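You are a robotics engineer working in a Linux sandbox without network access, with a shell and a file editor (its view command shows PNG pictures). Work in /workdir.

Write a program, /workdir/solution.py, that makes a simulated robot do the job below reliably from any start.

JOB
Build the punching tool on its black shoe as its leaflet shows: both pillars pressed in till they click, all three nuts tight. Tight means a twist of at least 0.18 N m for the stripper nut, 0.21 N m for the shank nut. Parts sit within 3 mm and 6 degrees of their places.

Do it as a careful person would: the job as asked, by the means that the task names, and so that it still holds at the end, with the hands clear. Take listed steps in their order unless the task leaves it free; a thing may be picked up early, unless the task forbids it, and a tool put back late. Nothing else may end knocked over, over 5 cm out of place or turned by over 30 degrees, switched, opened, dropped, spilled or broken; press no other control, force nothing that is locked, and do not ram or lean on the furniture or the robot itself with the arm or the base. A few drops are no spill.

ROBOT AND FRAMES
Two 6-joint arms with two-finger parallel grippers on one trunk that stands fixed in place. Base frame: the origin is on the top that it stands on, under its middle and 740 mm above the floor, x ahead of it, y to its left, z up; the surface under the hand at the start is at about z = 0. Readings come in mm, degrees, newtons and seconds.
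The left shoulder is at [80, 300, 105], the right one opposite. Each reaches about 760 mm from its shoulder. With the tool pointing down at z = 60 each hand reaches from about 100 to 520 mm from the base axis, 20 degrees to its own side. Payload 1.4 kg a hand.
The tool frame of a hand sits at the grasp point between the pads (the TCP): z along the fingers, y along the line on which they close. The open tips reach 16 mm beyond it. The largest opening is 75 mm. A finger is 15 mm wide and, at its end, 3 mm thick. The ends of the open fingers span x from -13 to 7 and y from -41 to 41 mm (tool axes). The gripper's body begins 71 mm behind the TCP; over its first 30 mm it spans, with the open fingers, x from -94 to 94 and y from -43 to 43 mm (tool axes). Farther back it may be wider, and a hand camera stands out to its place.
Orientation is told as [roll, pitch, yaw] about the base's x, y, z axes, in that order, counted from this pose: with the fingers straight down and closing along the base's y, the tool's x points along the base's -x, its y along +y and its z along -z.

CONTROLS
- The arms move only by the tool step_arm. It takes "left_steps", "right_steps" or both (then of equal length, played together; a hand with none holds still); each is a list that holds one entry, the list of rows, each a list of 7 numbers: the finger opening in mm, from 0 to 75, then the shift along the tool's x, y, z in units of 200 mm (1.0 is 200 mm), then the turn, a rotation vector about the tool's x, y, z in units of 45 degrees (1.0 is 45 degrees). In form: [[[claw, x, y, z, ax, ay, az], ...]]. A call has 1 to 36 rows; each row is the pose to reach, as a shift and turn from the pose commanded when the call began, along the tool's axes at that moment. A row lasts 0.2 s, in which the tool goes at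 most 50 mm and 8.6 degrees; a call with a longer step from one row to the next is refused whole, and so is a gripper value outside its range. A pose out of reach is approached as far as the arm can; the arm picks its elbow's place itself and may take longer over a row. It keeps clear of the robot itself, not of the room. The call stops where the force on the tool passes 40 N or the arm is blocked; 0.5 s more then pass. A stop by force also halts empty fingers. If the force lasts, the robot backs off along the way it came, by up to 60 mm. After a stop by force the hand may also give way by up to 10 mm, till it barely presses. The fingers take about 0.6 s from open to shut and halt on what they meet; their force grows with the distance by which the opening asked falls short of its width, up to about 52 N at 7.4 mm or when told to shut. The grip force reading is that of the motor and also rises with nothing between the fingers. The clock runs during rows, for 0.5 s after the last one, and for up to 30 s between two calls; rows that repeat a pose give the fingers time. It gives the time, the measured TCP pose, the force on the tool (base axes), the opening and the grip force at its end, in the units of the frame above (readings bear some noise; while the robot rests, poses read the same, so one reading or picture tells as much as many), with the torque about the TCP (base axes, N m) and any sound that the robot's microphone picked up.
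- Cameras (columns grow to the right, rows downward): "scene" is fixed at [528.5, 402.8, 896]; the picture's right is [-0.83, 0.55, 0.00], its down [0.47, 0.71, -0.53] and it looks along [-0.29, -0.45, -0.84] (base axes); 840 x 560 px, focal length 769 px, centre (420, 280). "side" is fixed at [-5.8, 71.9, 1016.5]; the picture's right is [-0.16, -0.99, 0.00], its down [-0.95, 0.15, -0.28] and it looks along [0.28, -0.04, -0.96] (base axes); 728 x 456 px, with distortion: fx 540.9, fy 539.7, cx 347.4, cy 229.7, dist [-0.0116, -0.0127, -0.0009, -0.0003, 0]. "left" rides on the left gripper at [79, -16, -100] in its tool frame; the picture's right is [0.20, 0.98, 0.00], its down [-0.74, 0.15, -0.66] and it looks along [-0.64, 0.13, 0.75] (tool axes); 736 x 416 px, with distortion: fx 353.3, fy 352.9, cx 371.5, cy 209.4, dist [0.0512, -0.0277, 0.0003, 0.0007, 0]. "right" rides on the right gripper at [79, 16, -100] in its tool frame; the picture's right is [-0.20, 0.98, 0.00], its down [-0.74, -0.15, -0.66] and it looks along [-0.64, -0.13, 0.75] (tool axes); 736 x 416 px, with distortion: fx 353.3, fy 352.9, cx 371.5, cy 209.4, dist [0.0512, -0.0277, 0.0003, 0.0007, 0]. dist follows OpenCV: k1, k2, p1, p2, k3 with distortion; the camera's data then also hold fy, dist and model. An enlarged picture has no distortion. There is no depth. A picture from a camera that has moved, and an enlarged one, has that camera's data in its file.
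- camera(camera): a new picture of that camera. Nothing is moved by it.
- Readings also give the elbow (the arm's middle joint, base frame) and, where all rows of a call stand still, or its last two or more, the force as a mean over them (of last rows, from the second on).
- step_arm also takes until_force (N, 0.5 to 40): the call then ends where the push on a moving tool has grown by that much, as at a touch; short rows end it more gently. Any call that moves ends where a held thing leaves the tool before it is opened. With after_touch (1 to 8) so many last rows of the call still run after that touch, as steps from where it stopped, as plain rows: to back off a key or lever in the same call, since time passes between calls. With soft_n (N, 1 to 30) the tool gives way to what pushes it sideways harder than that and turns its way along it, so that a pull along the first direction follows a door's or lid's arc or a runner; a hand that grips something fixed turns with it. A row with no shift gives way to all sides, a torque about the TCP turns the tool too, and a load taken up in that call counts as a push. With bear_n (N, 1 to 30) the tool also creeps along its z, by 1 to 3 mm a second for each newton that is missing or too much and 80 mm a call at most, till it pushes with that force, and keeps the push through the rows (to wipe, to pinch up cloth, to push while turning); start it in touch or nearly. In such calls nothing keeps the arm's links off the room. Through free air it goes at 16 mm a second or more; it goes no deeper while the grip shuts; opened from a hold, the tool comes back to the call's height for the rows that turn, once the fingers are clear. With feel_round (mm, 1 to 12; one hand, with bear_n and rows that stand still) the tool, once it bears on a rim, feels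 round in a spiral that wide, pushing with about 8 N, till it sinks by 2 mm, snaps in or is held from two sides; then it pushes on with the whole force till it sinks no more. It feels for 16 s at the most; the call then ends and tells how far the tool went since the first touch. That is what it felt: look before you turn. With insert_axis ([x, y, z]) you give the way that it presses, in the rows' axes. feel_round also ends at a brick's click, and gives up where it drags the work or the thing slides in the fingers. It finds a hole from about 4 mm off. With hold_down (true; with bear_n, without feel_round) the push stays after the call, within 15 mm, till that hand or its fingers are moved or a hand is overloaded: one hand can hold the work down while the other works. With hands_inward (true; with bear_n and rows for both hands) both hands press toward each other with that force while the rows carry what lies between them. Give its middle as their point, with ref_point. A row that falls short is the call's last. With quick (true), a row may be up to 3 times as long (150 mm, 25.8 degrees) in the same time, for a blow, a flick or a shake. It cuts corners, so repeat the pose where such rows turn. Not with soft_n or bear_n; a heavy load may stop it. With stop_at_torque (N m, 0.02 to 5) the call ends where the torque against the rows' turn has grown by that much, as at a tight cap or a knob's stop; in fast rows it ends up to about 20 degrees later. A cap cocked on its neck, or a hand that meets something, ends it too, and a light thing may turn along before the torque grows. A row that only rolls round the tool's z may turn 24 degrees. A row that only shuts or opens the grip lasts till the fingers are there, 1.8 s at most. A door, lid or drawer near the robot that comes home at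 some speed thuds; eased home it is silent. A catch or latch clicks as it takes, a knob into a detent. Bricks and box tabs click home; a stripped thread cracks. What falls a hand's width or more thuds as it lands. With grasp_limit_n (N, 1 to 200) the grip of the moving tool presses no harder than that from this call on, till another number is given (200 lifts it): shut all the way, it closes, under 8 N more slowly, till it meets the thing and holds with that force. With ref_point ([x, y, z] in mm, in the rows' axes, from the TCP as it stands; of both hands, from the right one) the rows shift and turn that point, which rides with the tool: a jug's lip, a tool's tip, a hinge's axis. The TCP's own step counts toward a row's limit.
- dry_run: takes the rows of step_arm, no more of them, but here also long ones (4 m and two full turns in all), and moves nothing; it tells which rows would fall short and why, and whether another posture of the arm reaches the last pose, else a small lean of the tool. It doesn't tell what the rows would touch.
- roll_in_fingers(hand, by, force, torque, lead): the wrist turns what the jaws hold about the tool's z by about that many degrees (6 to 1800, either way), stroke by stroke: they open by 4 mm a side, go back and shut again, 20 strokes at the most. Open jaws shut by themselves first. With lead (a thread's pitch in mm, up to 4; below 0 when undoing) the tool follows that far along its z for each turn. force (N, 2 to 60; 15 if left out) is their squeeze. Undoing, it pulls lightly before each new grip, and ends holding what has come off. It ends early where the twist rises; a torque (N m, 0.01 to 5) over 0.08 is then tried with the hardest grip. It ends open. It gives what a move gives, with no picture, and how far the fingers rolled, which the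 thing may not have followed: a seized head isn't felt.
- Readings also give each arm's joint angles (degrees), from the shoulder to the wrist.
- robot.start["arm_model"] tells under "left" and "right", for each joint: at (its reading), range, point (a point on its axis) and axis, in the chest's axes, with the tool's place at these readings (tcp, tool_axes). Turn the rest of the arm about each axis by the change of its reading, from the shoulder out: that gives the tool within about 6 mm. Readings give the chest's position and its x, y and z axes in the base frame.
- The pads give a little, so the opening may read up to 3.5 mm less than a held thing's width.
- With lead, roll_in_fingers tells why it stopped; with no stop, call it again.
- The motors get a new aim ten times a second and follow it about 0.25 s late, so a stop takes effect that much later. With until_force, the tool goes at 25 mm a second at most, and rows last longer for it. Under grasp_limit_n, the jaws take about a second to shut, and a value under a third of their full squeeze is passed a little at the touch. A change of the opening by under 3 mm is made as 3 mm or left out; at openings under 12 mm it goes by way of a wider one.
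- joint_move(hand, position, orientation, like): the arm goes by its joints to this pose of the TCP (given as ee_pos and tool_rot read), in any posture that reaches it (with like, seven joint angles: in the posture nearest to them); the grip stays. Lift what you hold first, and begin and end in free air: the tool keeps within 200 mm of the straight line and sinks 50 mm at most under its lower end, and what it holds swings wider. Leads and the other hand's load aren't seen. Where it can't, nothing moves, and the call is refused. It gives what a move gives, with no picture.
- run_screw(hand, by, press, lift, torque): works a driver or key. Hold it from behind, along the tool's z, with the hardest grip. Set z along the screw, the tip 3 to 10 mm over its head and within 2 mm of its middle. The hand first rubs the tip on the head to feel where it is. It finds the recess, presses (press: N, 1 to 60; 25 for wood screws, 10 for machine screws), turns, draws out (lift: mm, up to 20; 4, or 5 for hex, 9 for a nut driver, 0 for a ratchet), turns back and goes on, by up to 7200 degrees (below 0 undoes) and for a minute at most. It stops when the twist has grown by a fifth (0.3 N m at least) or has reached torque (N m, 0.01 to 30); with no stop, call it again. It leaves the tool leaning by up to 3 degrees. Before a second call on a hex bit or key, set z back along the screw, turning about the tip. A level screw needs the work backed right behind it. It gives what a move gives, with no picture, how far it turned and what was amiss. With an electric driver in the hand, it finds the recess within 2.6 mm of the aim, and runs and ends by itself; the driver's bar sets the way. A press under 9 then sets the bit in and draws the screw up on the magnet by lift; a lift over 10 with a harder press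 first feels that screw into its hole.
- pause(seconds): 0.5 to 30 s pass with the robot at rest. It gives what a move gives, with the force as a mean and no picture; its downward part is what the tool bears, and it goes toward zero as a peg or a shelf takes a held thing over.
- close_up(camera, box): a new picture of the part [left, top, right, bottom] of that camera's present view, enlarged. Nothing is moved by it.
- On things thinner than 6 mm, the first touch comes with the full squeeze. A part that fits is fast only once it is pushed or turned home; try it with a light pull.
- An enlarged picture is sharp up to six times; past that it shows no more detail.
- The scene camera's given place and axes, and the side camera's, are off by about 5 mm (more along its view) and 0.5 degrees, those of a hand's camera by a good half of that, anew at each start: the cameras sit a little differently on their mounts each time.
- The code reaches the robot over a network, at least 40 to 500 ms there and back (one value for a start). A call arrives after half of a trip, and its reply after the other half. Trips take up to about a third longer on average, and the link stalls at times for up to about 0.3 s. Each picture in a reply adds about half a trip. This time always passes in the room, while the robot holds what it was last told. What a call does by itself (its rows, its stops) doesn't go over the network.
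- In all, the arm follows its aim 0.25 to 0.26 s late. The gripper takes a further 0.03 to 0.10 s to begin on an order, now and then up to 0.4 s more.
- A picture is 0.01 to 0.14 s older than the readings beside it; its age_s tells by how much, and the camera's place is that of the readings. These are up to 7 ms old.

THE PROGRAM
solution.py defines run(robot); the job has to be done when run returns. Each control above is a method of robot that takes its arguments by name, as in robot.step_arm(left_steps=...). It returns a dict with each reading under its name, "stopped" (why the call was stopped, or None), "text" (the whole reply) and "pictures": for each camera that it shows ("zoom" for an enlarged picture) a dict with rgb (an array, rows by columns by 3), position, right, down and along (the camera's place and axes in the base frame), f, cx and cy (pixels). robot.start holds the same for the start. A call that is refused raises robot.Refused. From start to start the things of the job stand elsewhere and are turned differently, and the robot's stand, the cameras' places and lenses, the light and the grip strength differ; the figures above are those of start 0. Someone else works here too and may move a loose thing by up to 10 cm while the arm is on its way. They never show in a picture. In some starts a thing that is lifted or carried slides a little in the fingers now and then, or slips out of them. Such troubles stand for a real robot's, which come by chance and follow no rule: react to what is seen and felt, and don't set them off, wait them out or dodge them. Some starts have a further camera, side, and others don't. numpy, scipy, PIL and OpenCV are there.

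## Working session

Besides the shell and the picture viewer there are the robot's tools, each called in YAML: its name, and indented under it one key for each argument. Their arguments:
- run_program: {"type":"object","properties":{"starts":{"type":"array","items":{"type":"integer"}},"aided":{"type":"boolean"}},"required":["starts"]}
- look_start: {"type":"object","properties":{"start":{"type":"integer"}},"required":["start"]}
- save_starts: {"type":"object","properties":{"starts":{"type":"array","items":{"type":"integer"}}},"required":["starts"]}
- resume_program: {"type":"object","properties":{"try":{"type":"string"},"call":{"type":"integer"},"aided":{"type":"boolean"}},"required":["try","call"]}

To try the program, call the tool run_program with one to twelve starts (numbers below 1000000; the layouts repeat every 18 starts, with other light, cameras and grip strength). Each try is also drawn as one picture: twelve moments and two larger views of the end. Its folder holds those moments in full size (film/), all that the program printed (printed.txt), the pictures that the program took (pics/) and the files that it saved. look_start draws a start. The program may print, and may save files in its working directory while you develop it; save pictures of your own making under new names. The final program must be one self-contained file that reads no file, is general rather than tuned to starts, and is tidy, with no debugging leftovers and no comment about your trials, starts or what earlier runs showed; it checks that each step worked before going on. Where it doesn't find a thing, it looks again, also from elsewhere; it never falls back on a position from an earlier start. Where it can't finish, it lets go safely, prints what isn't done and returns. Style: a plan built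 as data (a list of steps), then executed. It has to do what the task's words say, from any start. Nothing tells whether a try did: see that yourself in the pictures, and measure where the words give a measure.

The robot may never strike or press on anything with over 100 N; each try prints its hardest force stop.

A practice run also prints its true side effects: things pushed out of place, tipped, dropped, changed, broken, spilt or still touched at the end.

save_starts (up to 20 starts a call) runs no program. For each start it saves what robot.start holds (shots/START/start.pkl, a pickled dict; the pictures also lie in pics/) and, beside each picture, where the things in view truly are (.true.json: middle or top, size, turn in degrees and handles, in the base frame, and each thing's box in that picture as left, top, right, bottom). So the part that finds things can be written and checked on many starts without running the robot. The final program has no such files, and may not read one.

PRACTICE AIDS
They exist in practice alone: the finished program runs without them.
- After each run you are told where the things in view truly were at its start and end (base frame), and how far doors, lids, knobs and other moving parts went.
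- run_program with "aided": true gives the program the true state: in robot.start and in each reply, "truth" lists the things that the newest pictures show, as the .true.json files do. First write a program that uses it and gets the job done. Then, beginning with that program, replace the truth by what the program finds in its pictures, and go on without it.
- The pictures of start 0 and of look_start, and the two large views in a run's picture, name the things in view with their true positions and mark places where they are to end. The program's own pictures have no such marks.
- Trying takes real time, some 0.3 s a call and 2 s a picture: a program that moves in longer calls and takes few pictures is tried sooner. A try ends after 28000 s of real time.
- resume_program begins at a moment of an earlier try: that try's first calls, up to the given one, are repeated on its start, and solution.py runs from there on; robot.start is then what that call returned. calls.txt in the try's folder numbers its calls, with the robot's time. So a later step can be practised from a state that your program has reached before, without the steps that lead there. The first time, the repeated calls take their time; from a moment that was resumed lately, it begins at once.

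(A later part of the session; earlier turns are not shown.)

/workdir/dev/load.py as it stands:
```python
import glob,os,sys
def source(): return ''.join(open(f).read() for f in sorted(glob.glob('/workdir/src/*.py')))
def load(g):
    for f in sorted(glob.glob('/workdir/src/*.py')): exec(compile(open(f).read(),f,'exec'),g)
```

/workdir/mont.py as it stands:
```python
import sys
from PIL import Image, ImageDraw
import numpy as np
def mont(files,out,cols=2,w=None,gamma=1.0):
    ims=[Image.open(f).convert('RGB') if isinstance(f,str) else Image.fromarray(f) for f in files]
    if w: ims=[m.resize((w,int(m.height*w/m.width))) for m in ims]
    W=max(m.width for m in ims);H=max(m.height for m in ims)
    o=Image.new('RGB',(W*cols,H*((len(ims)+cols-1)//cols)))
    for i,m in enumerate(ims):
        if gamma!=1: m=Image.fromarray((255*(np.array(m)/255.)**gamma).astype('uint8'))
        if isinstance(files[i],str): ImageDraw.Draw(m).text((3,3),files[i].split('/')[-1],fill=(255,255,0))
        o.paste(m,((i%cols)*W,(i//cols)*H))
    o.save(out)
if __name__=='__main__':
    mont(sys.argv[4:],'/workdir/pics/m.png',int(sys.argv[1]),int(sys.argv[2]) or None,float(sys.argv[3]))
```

```bash
cd /workdir; cat src/e_arm.py src/h_grasp.py src/i_route.py
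```

```text
# ---------------------------------------------------------------- driving an arm

FRICTION_LAG = np.array([.15, .2, .25, .25, .2, .17]) * DEG
STIFFNESS = np.array([80, 80, 80, 40, 10, 10])  # N m a radian
PLAY = np.array([.11, 0, 0, 0, 0, 0]) * DEG
ERROR_USUAL = np.r_[np.zeros(6), np.array([0, .05, .3, .2]) * DEG, np.zeros(5)]
ERROR_SPREAD = np.r_[np.array([.5, .7, .7, 2, 2, 2, .04, .05, .2, .2]) * DEG, 7, 7, 2, .6 * DEG, .6 * DEG]
LINK_MASSES = [(1, (0, 0, 130), 1.2), (2, (-45, 0, 130), 1.), (3, (0, 0, 40), .45), (4, (0, 0, 20), .4),
               (5, (-35, 0, -95), .7)]
UPPER_ARM_SHAPE = Shape(99.).lathe([(48, -30), (48, UPPER_ARM + 40)])
FOREARM_SHAPE = Shape(99.).lathe([(45, -30), (45, FOREARM[1] + 30)], x=-55)


def gravity_torques(q, masses=LINK_MASSES):
    """What these masses (link, place on it, kg) load each joint with, in N m."""
    frames = links(np.eye(4), q)
    out = np.zeros(np.shape(q))
    for joint, axis in ((1, 1), (2, 1), (3, 1), (4, 0)):
        frame = frames[joint]
        for link, place, mass in (entry for entry in masses if entry[0] >= joint):
            lever = carry(frames[link], np.array([place]))[..., 0, :] - frame[..., :3, 3]
            out[..., joint] += np.sum(np.cross(lever, -UP * mass / 102) * frame[..., :3, axis], -1)
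    return out


GUARDED_HAND = np.vstack([beads((-84, -36, -69), (-13, -36, -69), (-13, 36, -69), (-84, 36, -69), radius=25, pitch=40),
                          beads((-20, -25, -35), (-20, 25, -35), radius=18, pitch=60),
                          [(-8, -21, 6, 6), (-8, 21, 6, 6), (-44, 0, -140, 21)]])
GUARDED_POLE = np.vstack([[(0, 0, 38, 55)], beads((-2, 0, 80), (-142, 0, 460), radius=32, pitch=35)])
GUARDED_FOOT = beads((0, -75, -95), (0, 75, -95), radius=54, pitch=35)
GUARDED_TURRET = np.vstack([[(25, 0, 0, 48)], beads((0, 0, -90), (0, 0, 27), radius=45, pitch=30)])
GUARDED_UPPER_ARM = beads((-4, 0, 35), (-4, 0, 260), radius=48, pitch=35)


def guard_room(side, motors):
    """About how many mm the hand has left before the robot stops it short of its own body."""
    def placed(frame, balls):
        return carry(frame, balls[:, :3]), balls[:, 3]

    def apart(one, other):
        squares = sum((one[0][..., :, None, k] - other[0][..., None, :, k]) ** 2 for k in range(3))
        return (np.sqrt(squares) - one[1][:, None] - other[1]).min((-1, -2))

    shoulder = shift(*SHOULDERS[side])
    turret, upper, _, wrist, _, tool = links(shoulder, motors)
    hand = placed(tool, np.vstack([GUARDED_HAND, (78, CAMERA_Y[side], -113, 17)]))
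    wrist = placed(wrist, np.array([(0, 0, 45, 42)]))
    trunk = placed(np.eye(4), GUARDED_POLE), placed(turret, GUARDED_TURRET)
    return np.min([apart(*pair) for pair in itertools.product((hand, wrist), trunk)]
                  + [apart(hand, placed(upper, GUARDED_UPPER_ARM)), apart(hand, placed(shoulder, GUARDED_FOOT))], 0)


class Arm:
    """One arm. Its readings are off by errors: six joint offsets, four sags, its base's shift and lean."""

    def __init__(self, robot, name):
        self.robot, self.name = robot, name
        self.errors, self.given_base = ERROR_USUAL, shift(*SHOULDERS[name])
        self.held = self.grasp = None  # the thing in the fingers, and the way it is held
        self.hold = self.gripped = None  # its pose in the tool frame: as last seen, and as it was gripped
        self.heard = ''
        self.barred = np.zeros((0, 6))  # joint angles that the robot has turned down
        self.motors, self.slack = None, np.zeros(6)  # slack: where the links lie within their gears' play
        self.take_in(robot.start)
        self.aim, self.opening = self.motors, 75.
        self.lens = Lens(robot.start['pictures'][name])
        self.mount = self.given_mount = inv(self.reading) @ self.lens.given

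    def take_in(self, reply):
        roll, pitch, yaw = np.radians(reply[self.name + '_tool_rot'])
        self.take_reading(shift(*reply[self.name + '_ee_pos'])
                          @ turn('z', yaw) @ turn('y', pitch) @ turn('x', roll) @ TOOL_DOWN)
        self.width, self.force = reply[self.name + '_width'], np.array(reply[self.name + '_force'])
        self.heard += ' '.join(re.findall('heard: .*', reply.get('text', '')))
        return reply

    def take_reading(self, pose):
        self.reading = pose
        self.turn_motors(joints_for(self.given_base, pose))
        if self.held:
            self.held.pose = self.tool @ self.hold

    def turn_motors(self, motors):
        if self.motors is not None:
            self.slack = np.clip(self.slack + self.motors - motors, -PLAY, PLAY)
        self.motors = motors

    def error(self, q, errors=None):
        errors = self.errors if errors is None else errors
        return errors[:6] + np.r_[0, errors[6:10], 0] * gravity_torques(q)

    def spare(self, q):
        """By how many radians the arm is clear of its ends, its own body and what is barred, at true joint angles."""
        motors = q - self.errors[:6]
        spare = np.array(np.minimum(joint_room(q) + 2 * DEG, joint_room(motors)))
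        near = spare > -9 * DEG
        barred = norm(q[near][:, None] - self.barred, axis=2).min(1, initial=9) - 4 * DEG
        spare[near] = np.min([spare[near], barred, (2 + guard_room(self.name, motors[near]) / 3) * DEG], 0)
        return spare

    def base_for(self, errors):
        return self.given_base @ nudge(np.r_[errors[10:], 0])

    @property
    def base(self):
        return self.base_for(self.errors)

    @property
    def joints(self):
        return self.motors + self.slack + self.error(self.motors)

    @property
    def tool(self):
        return forward(self.base, self.joints)

    @property
    def eye(self):
        return self.tool @ self.mount

    def locate(self, view):
        """Gives a new picture of the hand's camera its true pose."""
        self.take_reading(view.given @ inv(self.given_mount))
        view.pose = self.eye

    def screens(self, camera):
        """The arm's own parts as they may hide things from a camera."""
        frames = inv(camera) @ np.array(links(self.base, self.joints))
        return [(UPPER_ARM_SHAPE, frames[1], 0.), (FOREARM_SHAPE, frames[2], 0.),
                (hand_shape(round(self.width)), frames[5], 1.5)]

    def rows(self, aims, opening):
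        """The robot's argument that takes the motors to these angles, row by row."""
        steps = [step_of(pose) for pose in inv(forward(self.base, self.aim)) @ forward(self.base, aims)]
        for before, step in zip(steps, steps[1:]):
            if norm(step[3:] - before[3:]) > np.pi:
                step[3:] -= 2 * np.pi * unit(step[3:])
        return {self.name + '_steps': [[[float(opening), *(step[:3] / 200).tolist(), *(step[3:] / (45 * DEG)).tolist()]
                                        for step in steps]]}

    def vet(self, aims):
        """Asks the robot, without moving, whether it would go through these motor angles with the fingers as they are."""
        aims = aims[np.unique(np.linspace(0, len(aims) - 1, 36).round().astype(int))]
        answer = self.robot.dry_run(**self.rows(aims, self.opening))['text']
        short = re.search(r'fall short: rows? (\d+)', answer)
        if short:
            barred = aims[[int(short[1]) - 1] + [-1] * ('no clear posture' in answer)]
            self.barred = np.vstack([self.barred, barred + self.error(barred)])
            raise Barred(f'the {self.name} arm cannot go that way')

    def play(self, aims, opening=None, **options):
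        """Sends one row for each set of motor angles."""
        opening = self.opening if opening is None else opening
        reply = self.robot.step_arm(**self.rows(aims, opening), **options)
        for aim in () if reply['stopped'] else aims[:-2]:
            self.turn_motors(aim)
        self.take_in(reply)
        self.opening = opening
        gave_way = reply['stopped'] or 'out of reach' in reply['text'] or 'bear_n' in options
        self.aim = self.motors if gave_way else aims[-1]
        if self.held and self.width < self.grasp.width - 7:
            raise Trouble(f'the {self.held.kind.name} has slipped out of the fingers')
        return reply

    def aims_for(self, path, stride, swivel=7. * DEG):
        """Motor angles along a path of true joint angles, at most stride mm and swivel apart."""
        path = np.array(path)
        path = np.vstack([self.motors + self.slack, path - self.error(path - self.error(path))])
        fine = np.vstack([np.linspace(a, b, 12, endpoint=False) for a, b in zip(path, path[1:])] + [path[-1]])
        poses = forward(self.base, fine)
        moves = inv(poses[:-1]) @ poses[1:]
        effort = np.maximum(norm(moves[:, :3, 3], axis=1) / stride,
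                            Rotation.from_matrix(moves[:, :3, :3]).magnitude() / swivel)
        effort = np.r_[0, np.cumsum(effort + 1e-9)]
        marks = np.linspace(0, effort[-1], int(effort[-1] * 1.04) + 2)[1:]
        aims = np.stack([np.interp(marks, effort, column) for column in fine.T], 1)
        if self.held:
            middle = carry(self.hold, self.held.kind.middle[None])[0]
            droop = gravity_torques(aims, [(5, middle, self.held.kind.mass)]) / STIFFNESS
        else:
            droop = 0.
        return aims - droop + (FRICTION_LAG + PLAY) * np.tanh(np.diff(aims, axis=0, prepend=path[:1]) / (.05 * DEG))

    def follow(self, path, stride, opening=None):
        """Goes along true joint angles in free air. A miss at the end shows how the robot's command has drifted."""
        if opening is not None and abs(opening - self.opening) > 1:
            self.grip(opening)
        aims = self.aims_for(path, stride)
        self.vet(aims)
        for first in range(0, len(aims), 36):
            reply = self.play(aims[first:first + 36])
            if reply['stopped'] or abs(self.motors - aims[:first + 36][-1]).max() > 4 * DEG:
                self.reset_aim()
                raise Trouble(f"the {self.name} arm was stopped on its way ({reply['stopped']})")
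        self.aim = self.aim + .6 * np.clip(self.joints - path[-1], -DEG, DEG)

    def line_to(self, goal):
        """True joint angles along the straight way to a tool pose."""
        start = self.tool
        step = step_of(inv(start) @ goal)
        count = 1 + int(norm(step[:3]) / 12 + norm(step[3:]) / .15)
        path = joints_for(self.base, np.array([start @ nudge(step * k / count) for k in range(1, count + 1)]))
        if not (self.spare(path) > min(self.spare(self.joints), 0) - 1.5 * DEG).all():
            raise NoWay(f'the {self.name} arm cannot reach along its way')
        return path

    def slide(self, goal, stride=15.):
        self.follow(self.line_to(goal), stride)

    def draw_off(self, goal, stride):
        """Slides towards a pose in free air, as far as the arm can."""
        start = self.tool
        for share in (1, .75, .5, .25):
            with contextlib.suppress(NoWay):
                return self.slide(start @ nudge(share * step_of(inv(start) @ goal)), stride)

    def grip(self, opening, **options):
        return self.play(self.aim[None], opening, **options)

    def reset_aim(self):
        """After a touch the robot's command is unknown; a move by joints to where it stands sets it."""
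        angles = Rotation.from_matrix((self.reading @ TOOL_DOWN)[:3, :3]).as_euler('xyz', degrees=True)
        self.aim = self.motors
        with contextlib.suppress(self.robot.Refused):
            self.take_in(self.robot.joint_move(hand=self.name, position=self.reading[:3, 3].tolist(),
                                               orientation=angles.tolist()))



# ---------------------------------------------------------------- choosing grasps

APPROACH, HOVER = 50., 15.


class Grasp:
    """A way to hold a kind of part: at one of its grips, leaning by tilt about the line of closing.

    A flat part may be held aside from its middle, though only to lay it down elsewhere.
    """

    def __init__(self, kind, height, width, depth, tilt, aside=0.):
        self.kind, self.width, self.tilt, self.aside = kind, width, tilt, aside
        height = max(height, 1.5 + depth * np.cos(tilt) + 6 * abs(np.sin(tilt)))
        self.hand = shift(x=aside, z=height) @ turn('y', tilt) @ TOOL_DOWN @ shift(z=depth - 16)


@functools.cache
def grasps_for(kind):
    """All grasps in which the hand touches the part with its pads alone."""
    tilts = np.arange(-135, 136, 5 if kind is SHANK else 7.5) * DEG
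    asides = [0] if kind.round else [0, -18, 18, -34, 34]
    grasps = [Grasp(kind, *grip, tilt, aside) for grip, tilt, aside in itertools.product(kind.grips, tilts, asides)]

    def fits(grasp):
        balls = hand_balls('left', grasp.width + 2)
        return (kind.shape.distance(carry(grasp.hand, balls[:, :3])) > balls[:, 3]).all()
    return list(filter(fits, grasps))


class Options:
    """How well an arm can hold a part at a pose, for each grasp and each spin round the part's axis.

    rise is how far the hand has to move off from there: straight up if it carries the part.
    """

    def __init__(self, arm, grasps, pose, things, rise, carried):
        kind = grasps[0].kind
        spins = np.arange(0, 360, 15 if kind.round and pose[2, 2] > .9 else 180) * DEG
        if pose[2, 2] < .9:
            spins = (spins + np.array([[0], [-15], [15]]) * DEG).ravel()
        self.tools = pose @ turn('z', spins) @ np.array([grasp.hand for grasp in grasps])[:, None]
        above = shift(z=rise) @ self.tools if carried else backed_off(self.tools, rise)
        q = joints_for(arm.base, np.array([self.tools, above]))
        spare = arm.spare(q).min(0)
        self.cost = np.where((spare > 2 * DEG) & (self.tools[..., 2, 2] < -.1), 0., np.inf)
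        self.opening = np.zeros(self.cost.shape)
        widths = np.array([grasp.width for grasp in grasps])[:, None] + self.opening
        for width in np.unique(widths):
            live = np.isfinite(self.cost) & (widths == width)
            if live.any():
                self.cost[live], self.opening[live] = self.crowding(arm, q[:, live], width, things, carried)
        self.cost += (np.exp(-spare.clip(0) / (6 * DEG)) * 3 + 2 * (1 + self.tools[..., 2, 2])
                      + 12 * self.tools[..., 2, 1] ** 2 + 6 * (1 + (self.tools @ arm.mount)[..., 2, 2]) ** 2)
        self.best = self.cost.min(1)

    @staticmethod
    def crowding(arm, q, width, things, carried):
        """The cost of the nearness of other things, and the opening that suits it."""
        costs, openings = [], width + np.array([9.] if carried else [20., 13., 8.])
        for opening in openings:
            centres, radii = body_balls(arm, q, opening)
            gap, floor = gaps(centres, radii, things), centres[..., 2] - radii
            fingers = gap[..., radii < 6].min((0, 2))
            body = np.minimum(gap, floor)[..., radii > 6].min((0, 2))
            cost = 4 * np.exp(-fingers.clip(0) / 2.5) + 4 * np.exp(-body.clip(0) / 7) + 8 / (opening - width)
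            costs.append(np.where((fingers > .3) & (body > 2) & (floor.min((0, 2)) > .2), cost, np.inf))
        return np.min(costs, 0), openings[np.argmin(costs, 0)]


# ---------------------------------------------------------------- planning a part's way

RELAY_COST, EASY = 3., 8.


class Station:
    """A pose on a part's way, with what it costs each arm to hold the part there in each grasp."""

    def __init__(self, cell, thing, pose, rise=APPROACH, carried=False, seat=None):
        self.pose, self.seat = pose, seat
        grasps, others = grasps_for(thing.kind), cell.all_but(thing)
        self.costs = np.array([Options(arm, grasps, pose, others, rise, carried).best for arm in cell.arms])
        self.costs += [np.inf if grasp.aside and carried else abs(grasp.aside) / 30 for grasp in grasps]


class Leg:
    """The best way to carry a part from one station to another in one grasp."""

    def __init__(self, cell, thing, start, end):
        total = start.costs + end.costs
        arm, grasp = np.unravel_index(np.argmin(total), total.shape)
        self.thing, self.end, self.cost = thing, end, total[arm, grasp]
        self.arm, self.grasp = cell.arms[arm], grasps_for(thing.kind)[grasp]


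def free_rests(cell, thing):
    """Poses for a part on the table, in each of three zones and for each heading where it has most room."""
    kind, balls, rests = thing.kind, load_balls(thing.kind), []
    lies = kind.lying is not None and (kind.size[2] > 50 or not thing.upright)
    stances = [(yaw, kind.lying) for yaw in range(0, 360, 45) if lies]
    stances += [(yaw, kind.standing) for yaw in ([0] if kind.round else range(0, 180, 45)) if kind.size[2] < 50]
    for (yaw, stance), zone in itertools.product(stances, (-300, -110, 80)):
        x, y = np.mgrid[150:441:20, zone - 90:zone + 91:20].reshape(2, -1)
        poses = on_table(stance, x, y, yaw * DEG)
        gap = gaps(carry(poses, balls[:, :3]), balls[:, 3], cell.all_but(thing), 60.).min(1)
        best = np.argmax(gap - .08 * np.hypot(x - 300, y - zone))
        if gap[best] > 20:
            rests.append(poses[best])
    return rests


def first_leg(cell, things, seats, lead_in):
    """How to begin the cheapest way of one of the parts to one of the seats, with up to two rests."""
    starts = [Station(cell, thing, levelled(thing)) for thing in things]
    ends = [Station(cell, things[0], cell.shoe.pose @ seat, lead_in + HOVER, True, seat) for seat in seats]
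    ways = [[Leg(cell, thing, start, end)] for thing, start in zip(things, starts) for end in ends]

    def cost(way):
        return sum(leg.cost + RELAY_COST for leg in way) - RELAY_COST

    for thing, start in zip(things, starts):
        if min(map(cost, ways)) > EASY and np.isfinite(start.costs).any():
            rests = [Station(cell, thing, pose) for pose in free_rests(cell, thing)]
            firsts = [Leg(cell, thing, start, rest) for rest in rests]
            lasts = [min((Leg(cell, thing, rest, end) for end in ends), key=lambda leg: leg.cost) for rest in rests]
            for (first, one), (other, last) in itertools.product(zip(firsts, rests), zip(rests, lasts)):
                ways.append([first, last] if one is other else [first, Leg(cell, thing, one, other), last])
    best = min(ways, key=cost)
    if not np.isfinite(cost(best)):
        raise NoWay(f'there is no way to bring the {things[0].kind.name} to its seat')
    return best[0]


def next_leg(cell, things, seats, lead_in):
    """The next carry towards a seat; a neighbour that leans on one of the parts or hems them in goes first."""
    def gap(other):
        balls = load_balls(other.kind)
        return gaps(carry(other.pose, balls[:, :3]), balls[:, 3], things, 60.).min()

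    neighbours = sorted((other for other in cell.loose() if other not in things and gap(other) < 60), key=gap)
    if not any(other.propped and gap(other) < 3 for other in neighbours):
        with contextlib.suppress(NoWay):
            return first_leg(cell, things, seats, lead_in)
    for other in neighbours:
        start = Station(cell, other, levelled(other))
        legs = [Leg(cell, other, start, Station(cell, other, pose)) for pose in free_rests(cell, other)]
        if any(np.isfinite(leg.cost) for leg in legs):
            return min(legs, key=lambda leg: leg.cost)
    return first_leg(cell, things, seats, lead_in)
```

```bash
cd /workdir; cat dev/harness.py dev/lg.sh dev/ed.py; cat src/c_parts.py
```

```text
"""Practice only: logging proxy, overlays, checkpoints, truth."""
import sys,pickle,json,glob,time,os,io
sys.path.insert(0,'/workdir/dev');sys.path.insert(0,'/workdir')
from load import load
load(globals())
from mont import mont
from PIL import Image
np.set_printoptions(suppress=True,linewidth=200,precision=2)
LOG=None;DRY=0;G=globals()
def log(*a):
    global LOG
    if LOG is None: LOG=open('log.txt','a')
    print(*a,file=LOG,flush=True)
def say(*a): print(*a,flush=True);log('>>',*a)
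class Proxy:
    def __init__(s,robot): s.r=robot;s.start=robot.start;s.Refused=robot.Refused;s.n=0;s.truth=[];s.t=robot.start.get('time_s',0);s.last=robot.start;s.real=0
    def __getattr__(s,name):
        f=getattr(s.r,name)
        def call(**kw):
            t=time.time();r=f(**kw);s.n+=1;s.real+=time.time()-t
            if 'truth' in r and r.get('pictures'): s.truth=r['truth']
            if 'time_s' in r:
                s.t=r['time_s'];s.last=r;h=kw.get('hand') or ('left' if 'left_steps' in kw else 'right')
                extra=[l for l in r['text'].split('\n') if not l.startswith(('time_s','left_','right_','chest')) and 'joints allow' not in l]
                log(s.n,name,h,'t',s.t,'rows',len(kw.get(h+'_steps',[[]])[0]),{k:v for k,v in kw.items() if 'steps' not in k and k not in('hand','position','orientation')} or '',r[h+'_ee_pos'],r[h+'_tool_rot'],'F',r[h+'_force'],'T',r[h+'_ft_torque'],'w',r[h+'_width'],r[h+'_grip_force'],r['stopped'] or '',' | '.join(extra))
            elif name=='dry_run':
                s.n-=DRY
                if 'every row' not in r['text']: log(s.n,'VET',r['text'][:250].replace('\n',' '))
            else: log(s.n,name,kw)
            return r
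        return call
KINDS={k.name:k for k in G.values() if isinstance(k,Kind)}
KINDS['row of the leaflets']=BACKDROP
NAMES={'die shoe':SHOE,'die spring':SPRING,'round die':DIE,'stripper bar':BAR,'punch plate':PLATE,'round punch':PUNCH,'guide pillar':PILLAR,'stripper nut':NUT,'shank nut':SHANK}
def true_pose(t):
    k=NAMES[t['name']];c=t['centre'];yaw=t['yaw']*DEG
    if t['tilt']>45:
        p=on_table(k.lying,0,0,yaw+(np.pi if k is SHANK else 0));m=p[:3,:3]@k.middle+p[:3,3];return shift(c[0]-m[0],c[1]-m[1])@p
    return shift(c[0],c[1],t['foot_top_z'][0])@turn('z',yaw+(np.pi/2 if k is BAR else 0))
def truth_things(truth):
    out=[Thing(NAMES[t['name']],true_pose(t)) for t in truth if t['name'] in NAMES]
    p=[t for t in out if t.kind is PUNCH][0].pose[:3,3]
    return out+[Thing(RACK,on_table(RACK.standing,p[0],p[1],np.pi/2)),Thing(LEAFLET,shift(p[0]+115,p[1]-199)),Thing(LEAFLET,shift(p[0]+112,p[1]+395))]
def layout_truth(n):
    T={}
    for f in glob.glob(f'/workdir/shots/{n%18}/pics/*.true.json'):
        for t in json.load(open(f))['things']: T[(t['name'],tuple(t['centre']))]=t
    return list(T.values())
def start_number(): return int(os.getcwd().split('start')[-1].split('_')[0])
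def rgb_of(view,gamma=.7): return np.ascontiguousarray((255*((np.exp(view.image)-14).clip(0,255)/255)**gamma).astype('uint8'))
def draw(im,view,shape,pose,screens=(),col=(0,255,0)):
    p,a,n=view.outline(shape,pose,screens)
    for u in view.project(a): cv2.circle(im,(int(u[0]*16),int(u[1]*16)),14,col,-1,cv2.LINE_AA,4)
    return im
CUR={}
def watch():
    f0=G['fit']
    def fit(sightings,start,*a,**k):
        x,C=f0(sightings,start,*a,**k)
        if CUR.get('mute'): return x,C
        os.makedirs('fits',exist_ok=True);n=CUR['robot'].n
        for v in {s.view for s in sightings}:
            im=CUR['im'] if CUR.get('view') is v else rgb_of(v)
            for s in sightings:
                if s.view is v: draw(im,v,s.shape,s.place(x),s.screens)
            CUR['im'],CUR['view']=im,v
            Image.fromarray(im).save('fits/%04d.jpg'%n,quality=88)
        pickle.dump([(s.view.pose,s.place(x),s.support,next((k.name for k in KINDS.values() if k.shape is s.shape),None),s.view.screens[0][1] if s.view.screens else None) for s in sightings],open('fits/%04d.pkl'%n,'ab'))
        log('   fit',x[:3],np.degrees(x[3:6]),'sd',np.sqrt(np.diag(C))[:3],'sup',[(round(s.support,2),s.count) for s in sightings])
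        return x,C
    G['fit']=fit
    s0=Cell.snap
    def snap(cell,camera,*a,**k):
        v=s0(cell,camera,*a,**k);os.makedirs('snaps',exist_ok=True);w=copy.copy(v);w.image=None;w.answers={}
        jpg=cv2.imencode('.png',np.rint(np.exp(v.image)-14).clip(0,255).astype('uint8'))[1] if CUR.get('keep',True) else None
        with open('snaps/%04d_%s.pkl'%(CUR['robot'].n,sys._getframe(1).f_code.co_name),'wb') as f: P(f).dump((cell,w,jpg,camera.name,CUR.get('subject')))
        return v
    Cell.snap=snap
    l0=Cell.look_at
    def look_at(cell,arm,thing,*a,**k):
        CUR['subject']=thing;m=thing.middle;r=l0(cell,arm,thing,*a,**k);log('LOOK',thing.kind.name,m,thing.middle-m,r,thing.propped);CUR['subject']=None;return r
    Cell.look_at=look_at
    c0=Cell.check_seat
    def check_seat(cell,arm,thing,lead_in,doubts):
        CUR['subject']=thing;m=CUR.get('mute');CUR['mute']=True;r=c0(cell,arm,thing,lead_in,doubts);CUR['mute']=m;log('   doubts',[round(d[0]) for d in doubts]);log('SEAT',thing.kind.name,r,thing.seat is not None);CUR['subject']=None;return r
    Cell.check_seat=check_seat
    n0=G['next_leg']
    def next_leg(*a):
        t=time.time();l=n0(*a);log('LEG',l.thing.kind.name,l.arm.name,'tilt',round(l.grasp.tilt/DEG),'cost',round(l.cost,1),'seat' if l.end.seat is not None else l.end.pose[:3,3],'%.0fs'%(time.time()-t));return l
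    G['next_leg']=next_leg
    m0=Cell.settle
    def settle(*a):
        m=CUR.get('mute');CUR['mute']=True;r=m0(*a);CUR['mute']=m;log('   settle',round(r[0],2));return r
    Cell.settle=settle
class P(pickle.Pickler):
    def persistent_id(s,o):
        if isinstance(o,Proxy): return 'robot'
        if isinstance(o,Kind): return o.name
class U(pickle.Unpickler):
    def persistent_load(s,p): return CUR.get('robot') if p=='robot' else KINDS[p]
    def find_class(s,m,n): return G[n] if n in G and m in('harness','__main__','builtins','dbg') and isinstance(G[n],type) else super().find_class(m,n)
def save(cell,tag,extra=None):
    r=CUR['robot'];os.makedirs('ck',exist_ok=True)
    with open('ck/%04d_%s.pkl'%(r.n,tag),'wb') as f: P(f).dump((r.n,r.t,cell,extra))
    say('ck',r.n,tag,'t',r.t,'real',round(time.time()-CUR['t0']),'in calls',round(r.real))
def restore(path):
    n,t,cell,extra=U(open(glob.glob('/workdir/runs/'+path)[0],'rb')).load()
    if CUR.get('robot'): CUR['robot'].n=n
    for a in cell.arms: a.__dict__.setdefault('heard','');a.__dict__.setdefault('barred',np.zeros((0,6)))
    cell.__dict__.setdefault('anchor',levelled(cell.shoe) if hasattr(cell.shoe,'propped') else None)
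    for t in cell.things: t.__dict__.setdefault('propped',False)
    return cell,extra
def load_snap(path):
    cell,v,png,name,thing=U(open(glob.glob('/workdir/runs/'+path)[0],'rb')).load()
    v.image=np.log(cv2.imdecode(png,1).astype(np.float32)+14);return cell,v,name,thing
def begin(robot):
    CUR['robot']=Proxy(robot);CUR['t0']=time.time();watch();return CUR['robot']
def off(arm,goal): 
    e=inv(goal)@arm.tool;return np.r_[arm.tool[:3,3]-goal[:3,3],np.degrees(step_of(e)[3:])]
def gauge(c,T):
    S=[t for t in T if t.kind is SHOE][0].pose
    if S[:2,0]@c.shoe.pose[:2,0]<0: S=S@turn('z',np.pi)
    return c.shoe.pose@inv(S)
def report(c,T):
    Gg=gauge(c,T);o=['G%s'%np.rint(step_of(Gg)[[0,1,5]]*[1,1,573]).astype(int)]
    for t in c.things:
        L=[x for x in T if x.kind is t.kind]
        if L and t.kind is not SHOE and t.seat is None:
            x=min(L,key=lambda x:norm(x.middle-t.middle));d=t.middle-Thing(t.kind,Gg@x.pose).middle
            o.append('%s%s%s%s'%(t.kind.name.split()[-1][:5] if t.kind is not SHANK else 'shank','P'*int(t.propped),np.rint(d).astype(int),'' if t.upright else 'a%d'%(angle_between(t.pose[:3,2],x.pose[:3,2])/DEG)))
    return ' '.join(o)
def judged(v,shape,pose,screens=(),im=None,gamma=.7):
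    im=rgb_of(v,gamma) if im is None else im
    p,a,n=v.outline(shape,inv(v.pose)@pose,screens)
    if len(p)<2: return im
    size=a[:,2]/v.f;px=v.project(a);miss,clear=v.find_edges(px,n,max(2.,.6/np.median(size)));ok=clear*(abs(miss)<np.maximum(1.2,.5/size))
    for u,k in zip(px,ok): cv2.circle(im,(int(u[0]*16),int(u[1]*16)),18,(int(255*(1-k)),int(255*k),0),-1,cv2.LINE_AA,4)
    return im
def snaps(pat,kinds=None):
    for f in sorted(glob.glob('/workdir/runs/'+pat)):
        f=f[len('/workdir/runs/'):];cell,v,name,thing=load_snap(f)
        if kinds is None or (thing and thing.kind in kinds): yield f,cell,v,name,thing
def true_for(f,cell,thing):
    T=truth_things(layout_truth(int(f.split('start')[1].split('/')[0].split('_')[0])));Gg=gauge(cell,T)
    return min([Thing(t.kind,Gg@t.pose) for t in T if t.kind is thing.kind],key=lambda t:norm(t.middle-thing.middle))

import traceback
def drive(robot,ck=None,first=0,last=99):
    robot=begin(robot);CUR['keep']=True
    if ck: cell,first=restore(ck)
    else: cell=Cell(robot)
    notes=[]
    for k,step in list(enumerate(PLAN))[first:last]:
        log('STEP',k,step.what)
        for attempt in range(ATTEMPTS):
            try:
                if attempt: G['recover'](cell)
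                step.action(cell,*step.arguments);break
            except (Trouble,robot.Refused) as e:
                say('!',k,robot.n,str(e)[:100],'/'.join(f.name for f in traceback.extract_tb(e.__traceback__)[1:5]))
                os.makedirs('ck',exist_ok=True)
                with open('ck/%04d_trouble.pkl'%robot.n,'wb') as f: P(f).dump((robot.n,robot.t,cell,k))
        else:
            say('GAVE UP at',k,step.what)
            with contextlib.suppress(Trouble,robot.Refused): G['recover'](cell)
            return cell
        os.makedirs('ck',exist_ok=True)
        with open('ck/%04d_s%02d.pkl'%(robot.n,k+1),'wb') as f: P(f).dump((robot.n,robot.t,cell,k+1))
        log('ck',robot.n,k+1,'t',robot.t,'real',round(time.time()-CUR['t0']))
        if k==1: log(report(cell,truth_things(layout_truth(start_number()))))
    say('DONE t',robot.t,'real',round(time.time()-CUR['t0']));return cell
#!/bin/bash
# usage: lg.sh run from to
awk -v a=$2 -v b=$3 '/^[0-9]+ /{n=$1} n>=a&&n<=b' /workdir/runs/$1/log.txt | sed -E "s/, .insert_axis.: \[[^]]*\]//; s/ step_arm//; s/\{'camera': //; s/ T \[[^]]*\]//; s/ sd \[[^]]*\]//; s/the commanded pose is now the measured one//" | cut -c1-${4:-190}
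def sub(p,*pairs):
    p='/workdir/'+p;s=open(p).read()
    for a,b in zip(pairs[::2],pairs[1::2]):
        assert a in s,(p,a)
        s=s.replace(a,b)
    open(p,'w').write(s)
def between(p,a,b,new):
    p='/workdir/'+p;s=open(p).read();i=s.index(a);j=s.index(b,i) if b else len(s)
    open(p,'w').write(s[:i]+new+s[j:])


# ---------------------------------------------------------------- the things, as measured

SHOE_TOP, STUD_Y, BORE_X = 20., 30., 55.


def shoe_shape():
    shape = Shape(2.5).block((-75, -45, 0), (75, 45, SHOE_TOP)).ring(14, SHOE_TOP)
    for sign in (-1, 1):
        shape.ring(8.2, SHOE_TOP, sign * BORE_X)
        shape.lathe([(7, SHOE_TOP), (7, 34), (3, 34), (3, 53.5), (2, 55)], 0, sign * STUD_Y, (1, 4))
    return shape


def bar_shape():
    shape = Shape().block((-43, -13, 0), (43, 13, 10)).ring(4.5, 10)
    return shape.ring(3.7, 10, -STUD_Y).ring(3.7, 10, STUD_Y)


def plate_shape():
    shape = Shape(2.5).block((-75, -22, 0), (75, 22, 16)).lathe([(9.5, 16), (9.5, 26)], rings=(1,))
    return shape.ring(5.6, 26).ring(8.3, 16, -BORE_X).ring(8.3, 16, BORE_X)


def spring_shape():
    shape = Shape(1.5).lathe([(13, 3.5), (13, 41)], rings=())
    shape.corners[:, 2] = np.repeat([0, 44], 4)
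    for z, bulge in itertools.product((3.5, 41.2), (-2, 2)):
        shape.ring(10.85, z, bulge=bulge)
    return shape


def rack_shape():
    return Shape(2.5).block((-71, -20, 0), (71, 20, 34)).ring(8.7, 34, -48).ring(8.7, 34, 48)


def leaflet_shape(half):
    face = [(0, -half, 0), (0, half, 0), (150, half, 265), (150, -half, 265)]
    return Shape(8.).line(*face, face[0]).hull(face + [(193, -half, 0), (193, half, 0)])


@functools.cache
def hand_shape(opening):
    """The two fingers and the gripper's body in the tool frame, with the fingers' outlines."""
    shape = Shape(1.5)
    for sign in (-1, 1):
        def at(*corners):
            return [(x, sign * (y + opening / 2), z) for x, y, z in corners]
        shape.line(*at((7, 23, -50), (6.8, 7.2, -11.5), (6.3, 2.7, 16), (6.3, 0, 16),
                       (-5.7, 0, 16), (-25.8, 0, -10), (-43.2, 0, -35)))
        middle = [(6.8, 0, -11.5), (6.8, 7.2, -11.5), (-27, 0, -11.5), (-27, 7.2, -11.5)]
        upper = [(7, 0, -50), (7, 23, -50), (-60, 0, -50), (-60, 23, -50)]
        shape.hull(at((6.3, 0, 16), (6.3, 2.7, 16), (-5.7, 0, 16), (-5.7, 2.7, 16), *middle))
        shape.hull(at(*middle, *upper))
        shape.hull(at(*upper, *itertools.product((7, -94), (0, 25), (-60, -72))))
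    return shape.block((-94, -45, -100), (10, 45, -64), edges=False)


# colours: (brightness, redness, yellowness), as logarithms against the grey table
BLACK, STEEL, PAPER, WOOD = (-.95, 0, -.04), (.15, 0, .02), (.45, .02, .05), (0, .25, .36)
RED, ORANGE, YELLOW = (-.6, .88, .07), (-.2, .49, .46), (-.15, .22, .82)


class Kind:
    """What all things of one sort share. Their frame stands at the foot, with z up when fitted.

    grips: (height on the axis, width there, how far the fingertips reach past that point).
    lying: (height of the axis at the foot, its slope) for a round part on its side.
    """

    def __init__(self, name, shape, colour=None, mass=0., grips=(), lying=None, lies=False, foot=0., drop=0., knurl=0.):
        self.name, self.shape, self.colour, self.mass = name, shape, colour, mass
        self.grips, self.drop, self.knurl = grips, drop, knurl
        self.round = not shape.hulls
        self.middle = (shape.corners.min(0) + shape.corners.max(0)) / 2
        self.size = np.ptp(shape.corners, axis=0)
        self.standing = shift(z=foot)
        self.lying = lying and shift(-self.middle[2], 0, lying[0]) @ turn('y', np.pi / 2 + lying[1] * DEG)
        self.stances = [self.standing] + ([self.lying] if lying else [])  # how it can rest on the table
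        self.usual = self.lying if lies else self.standing


SHOE = Kind('shoe', shoe_shape(), BLACK)
RACK = Kind('rack', rack_shape(), WOOD)
LEAFLET = Kind('leaflet', leaflet_shape(210), PAPER)
DIE = Kind('die', Shape(1.5).lathe([(14, 0), (14, 21), (13, 22)]).ring(4.2, 22),
           STEEL, .09, [(17.5, 27, 5)], (13.5, 0))
BAR = Kind('stripper bar', bar_shape(), ORANGE, .17, [(5.5, 26, 4)])
NUT = Kind('stripper nut', Shape(1.5).lathe([(12.85, 4.6), (12.85, 13.5), (12.4, 14)], rings=(0, 2)).ring(3.9, 14),
           YELLOW, .04, [(8, 25, 5)], knurl=4.5)
PILLAR = Kind('pillar', Shape(1.5).lathe([(8, 0), (8, 14), (13, 14), (13, 18), (8.1, 18), (8.1, 93.5), (6, 99)],
                                         rings=(0, 2, 3, 4, 6)),
              STEEL, .17, [(48, 16, 7), (62, 16, 7), (78, 16, 7)], (14.2, 3.8), lies=True)
SPRING = Kind('spring', spring_shape(), YELLOW, .04, [(28, 25, 7)], (12.5, 0))
PLATE = Kind('punch plate', plate_shape(), RED, .22, [(7.5, 44, 5.5)])
PUNCH = Kind('punch', Shape(1.).lathe([(4, 0), (4, 11), (5, 11), (5, 55), (7.55, 55), (7.55, 64), (6.8, 65)],
                                      rings=(4, 5, 6)), STEEL, .04, [(61, 15, 4.5)], (4, -3.6), foot=4, drop=2)
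SHANK = Kind('shank nut', Shape(1.5).lathe([(15, 0), (15, 23), (13.5, 24.5), (9.5, 24.5), (9.5, 43.2), (8.5, 44.2)],
                                           rings=(0, 1, 2, 4, 5)).ring(11.2, 0),
             BLACK, .12, [(14, 29, 7), (37, 18, 7)], (14.5, 0), lies=True, knurl=11)
POLE = Kind('camera pole', Shape(9.).lathe([(52, 0), (52, 45), (42, 45), (42, 80), (24, 80), (24, 900)]))
FOOT = Kind('foot of an arm', Shape(9.).block((-40, -102, 0), (40, 102, 6)).lathe([(48, 0), (48, 140)]))
BACKDROP = Kind('row in which leaflets may stand', leaflet_shape(900))
WALL = Kind('wall behind the leaflets', Shape().block((0, -900, 0), (99, 1200, 900), edges=False))
SIDE_FENCE = Kind('end of the work place', Shape().block((-400, -99, 0), (900, 0, 700), edges=False))
UNSEEN = Kind('room of parts not yet seen', Shape().block((130, -520, 0), (600, 420, 70), edges=False))


class Thing:
    def __init__(self, kind, pose):
        self.kind, self.pose = kind, pose
        self.seat = None  # its pose in the shoe's frame, once it is fitted
        self.fast = False  # it has clicked in or is screwed tight
        self.propped = False  # it rests on something other than the table

    @property
    def middle(self):
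        return self.pose[:3, :3] @ self.kind.middle + self.pose[:3, 3]

    @property
    def corners(self):
        return carry(self.pose, self.kind.shape.corners)

    @property
    def upright(self):
        return self.pose[2, 2] > .9

    def overlaps(self, things):
        return gaps((self.corners + 2 * self.middle) / 3, 0., things).min() < 0
```

```bash
cd /workdir; cat dev/t19.py; ls runs/034_start38/snaps | tail -30; dev/lg.sh 034_start38 405 440 200
```

```text
import sys;sys.path.insert(0,'/workdir/dev')
from harness import *
ims=[]
for pat in sys.argv[1:]:
    for f,cell,v,name,thing in snaps(pat):
        im=rgb_of(v);cv2.putText(im,f.split('/')[-1],(5,20),0,.6,(255,0,0),2);p='/tmp/s%d.png'%len(ims);Image.fromarray(im).save(p);ims.append(p)
mont(ims,'/workdir/pics/m.png',2 if len(ims)<7 else 3,700 if len(ims)<7 else 520)
0513_take.pkl
0517_insert.pkl
0524_bring_over.pkl
0533_look_at.pkl
0538_look_at.pkl
0544_look_at.pkl
0550_take.pkl
0554_insert.pkl
0561_bring_over.pkl
0570_look_at.pkl
0575_look_at.pkl
0581_look_at.pkl
0587_take.pkl
0591_insert.pkl
0594_insert.pkl
0601_bring_over.pkl
0610_look_at.pkl
0615_look_at.pkl
0621_look_at.pkl
0627_take.pkl
0631_insert.pkl
0638_bring_over.pkl
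0647_look_at.pkl
0652_look_at.pkl
0658_look_at.pkl
0664_take.pkl
0668_insert.pkl
0675_bring_over.pkl
0684_look_at.pkl
0689_look_at.pkl
405 left t 600.8 rows 2  [241.7, 87.0, 67.4] [-3.6, 0.6, 58.8] F [-1.3, 0.4, 1.0] w 24.2 55.0  
406 left t 601.8 rows 2  [241.4, 86.8, 67.3] [-3.5, 0.4, 56.3] F [-2.6, 0.9, -0.1] w 24.2 54.7  
407 left t 602.9 rows 2  [242.4, 87.2, 67.2] [-3.5, 0.3, 53.7] F [-2.2, -0.9, 0.0] w 24.2 55.0  
408 left t 603.7 rows 1  [242.1, 86.7, 67.2] [-3.8, 0.2, 52.0] F [-1.4, 1.2, 0.6] w 42.0 0.0  
409 left t 604.9 rows 2 {'quick': True} [239.3, 85.4, 67.6] [-3.1, 1.8, 75.0] F [-0.4, 1.8, 0.2] w 42.0 0.0  
411 left t 606.3 rows 3  [241.1, 86.5, 86.3] [-3.0, 1.8, 75.7] F [0.0, -0.3, -1.0] w 42.0 0.0  
ck 411 8 t 606.3 real 768
STEP 8 stand the first pillar in its bore
LEG pillar right tilt 75 cost 6.8 seat 1s
413 left t 610.9 rows 13  [222.1, 363.1, 232.2] [2.2, -44.7, 17.8] F [1.8, -1.6, -0.7] w 42.0 0.0  
414 right t 612.2 rows 1  [193.8, -344.7, 207.8] [2.9, -34.1, -23.7] F [0.1, -1.0, -0.1] w 37.2 0.1  
416 right t 614.8 rows 9  [291.9, -187.2, 62.8] [3.3, -12.0, 29.5] F [0.0, 0.1, 1.2] w 37.2 0.1  
417 close_up 'right', 'box': [205, 33, 557, 233]}
   settle 0.78
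LOOK pillar [ 333.7  -155.5    11.23] [ 1.7  -0.93  0.31] True False
419 right t 617.6 rows 6  [299.6, -179.8, 13.2] [3.4, -11.8, 29.3] F [0.4, -0.8, 5.4] w 37.2 0.0  
420 right t 618.6 rows 1 {'grasp_limit_n': 200} [300.1, -179.6, 13.2] [3.4, -12.1, 29.3] F [1.7, -0.4, 1.8] w 15.2 55.1  
422 right t 620.0 rows 3  [300.2, -179.7, 55.5] [3.7, -11.5, 29.2] F [-0.3, -0.2, -3.0] w 15.2 55.0  
423 close_up 'right', 'box': [220, 111, 535, 289]}
   fit [-0.45 -0.42 -0.14] [0.03 0.09 0.38] sup [(0.81, 92)]
   fit [ 2.37  0.34 -3.67] [0.03 1.92 0.38] sup [(0.87, 96)]
425 right t 625.5 rows 21  [258.3, 20.8, 113.6] [-36.3, 73.2, -94.3] F [0.2, -0.3, -1.0] w 15.2 55.5  
427 close_up 'right', 'box': [203, 104, 600, 329]}
   fit [-0.27 -0.39 -0.3 ] [ 0.02 -0.07  0.29] sup [(0.77, 92)]
   fit [ 3.98  0.85 -6.03] [0.05 2.3  0.59] sup [(0.88, 98)]
   fit [-2.46  4.97  3.93] [0.81 0.42 1.68] sup [(0.37, 106), (0.34, 119), (0.32, 6), (0.0, 0), (0.55, 80)]
   fit [-0.04  0.01 -0.03] [0.12 0.08 0.33] sup [(0.34, 105), (0.34, 119), (0.2, 5), (0.0, 0), (0.55, 80)]
>> ! 8 427 the shoe is not where it was mount/attempt/insert/find_shoe
428 joint_move left t 627.0 rows 0  [222.3, 363.0, 231.9] [2.2, -44.6, 17.8] F [-0.3, -0.4, 0.1] w 42.0 0.1  
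429 joint_move right t 627.9 rows 0  [259.6, 19.6, 106.1] [-35.3, 71.6, -93.6] F [-3.8, 0.6, -0.3] w 15.2 55.3  
431 right t 629.3 rows 3  [259.7, 19.0, 124.9] [-36.3, 71.5, -94.3] F [0.1, 0.5, -3.0] w 15.2 54.7  
433 right t 635.5 rows 26  [258.5, -163.6, 46.7] [8.7, -16.2, 84.7] F [1.6, 1.7, -1.0] w 15.2 55.0  
434 close_up 'right', 'box': [220, 112, 534, 290]}
   fit [-0.43 -0.4  -0.26] [0.03 0.01 0.33] sup [(0.81, 93)]
   fit [ 2.52  0.42 -4.3 ] [0.03 1.62 0.39] sup [(0.93, 96)]
437 right t 637.3 rows 3  [257.3, -161.2, 20.9] [8.7, -16.6, 84.6] F [0.5, 0.5, 0.7] w 15.2 55.1  
438 right t 639.4 rows 7 {'bear_n': 3} [255.7, -160.7, 16.0] [8.8, -16.6, 84.7] F [0.8, -0.1, 2.4] w 15.2 55.0  
439 right t 640.4 rows 1  [255.2, -160.5, 16.1] [8.9, -16.9, 84.8] F [0.5, -0.4, 2.4] w 25.1 0.0  
440 joint_move right t 641.2 rows 0  [256.1, -161.3, 16.3] [8.8, -16.8, 84.5] F [-1.9, -0.9, 0.2] w 25.1 0.1  
```

```bash
cd /workdir; ls runs/034_start38/fits | tail -30 | head -5; python mont.py 2 760 1 runs/034_start38/fits/0427.jpg runs/034_start38/fits/0517.jpg runs/034_start38/fits/0591.jpg runs/034_start38/fits/0594.jpg
```

```text
0517.jpg
0517.pkl
0524.jpg
0524.pkl
0550.jpg
```

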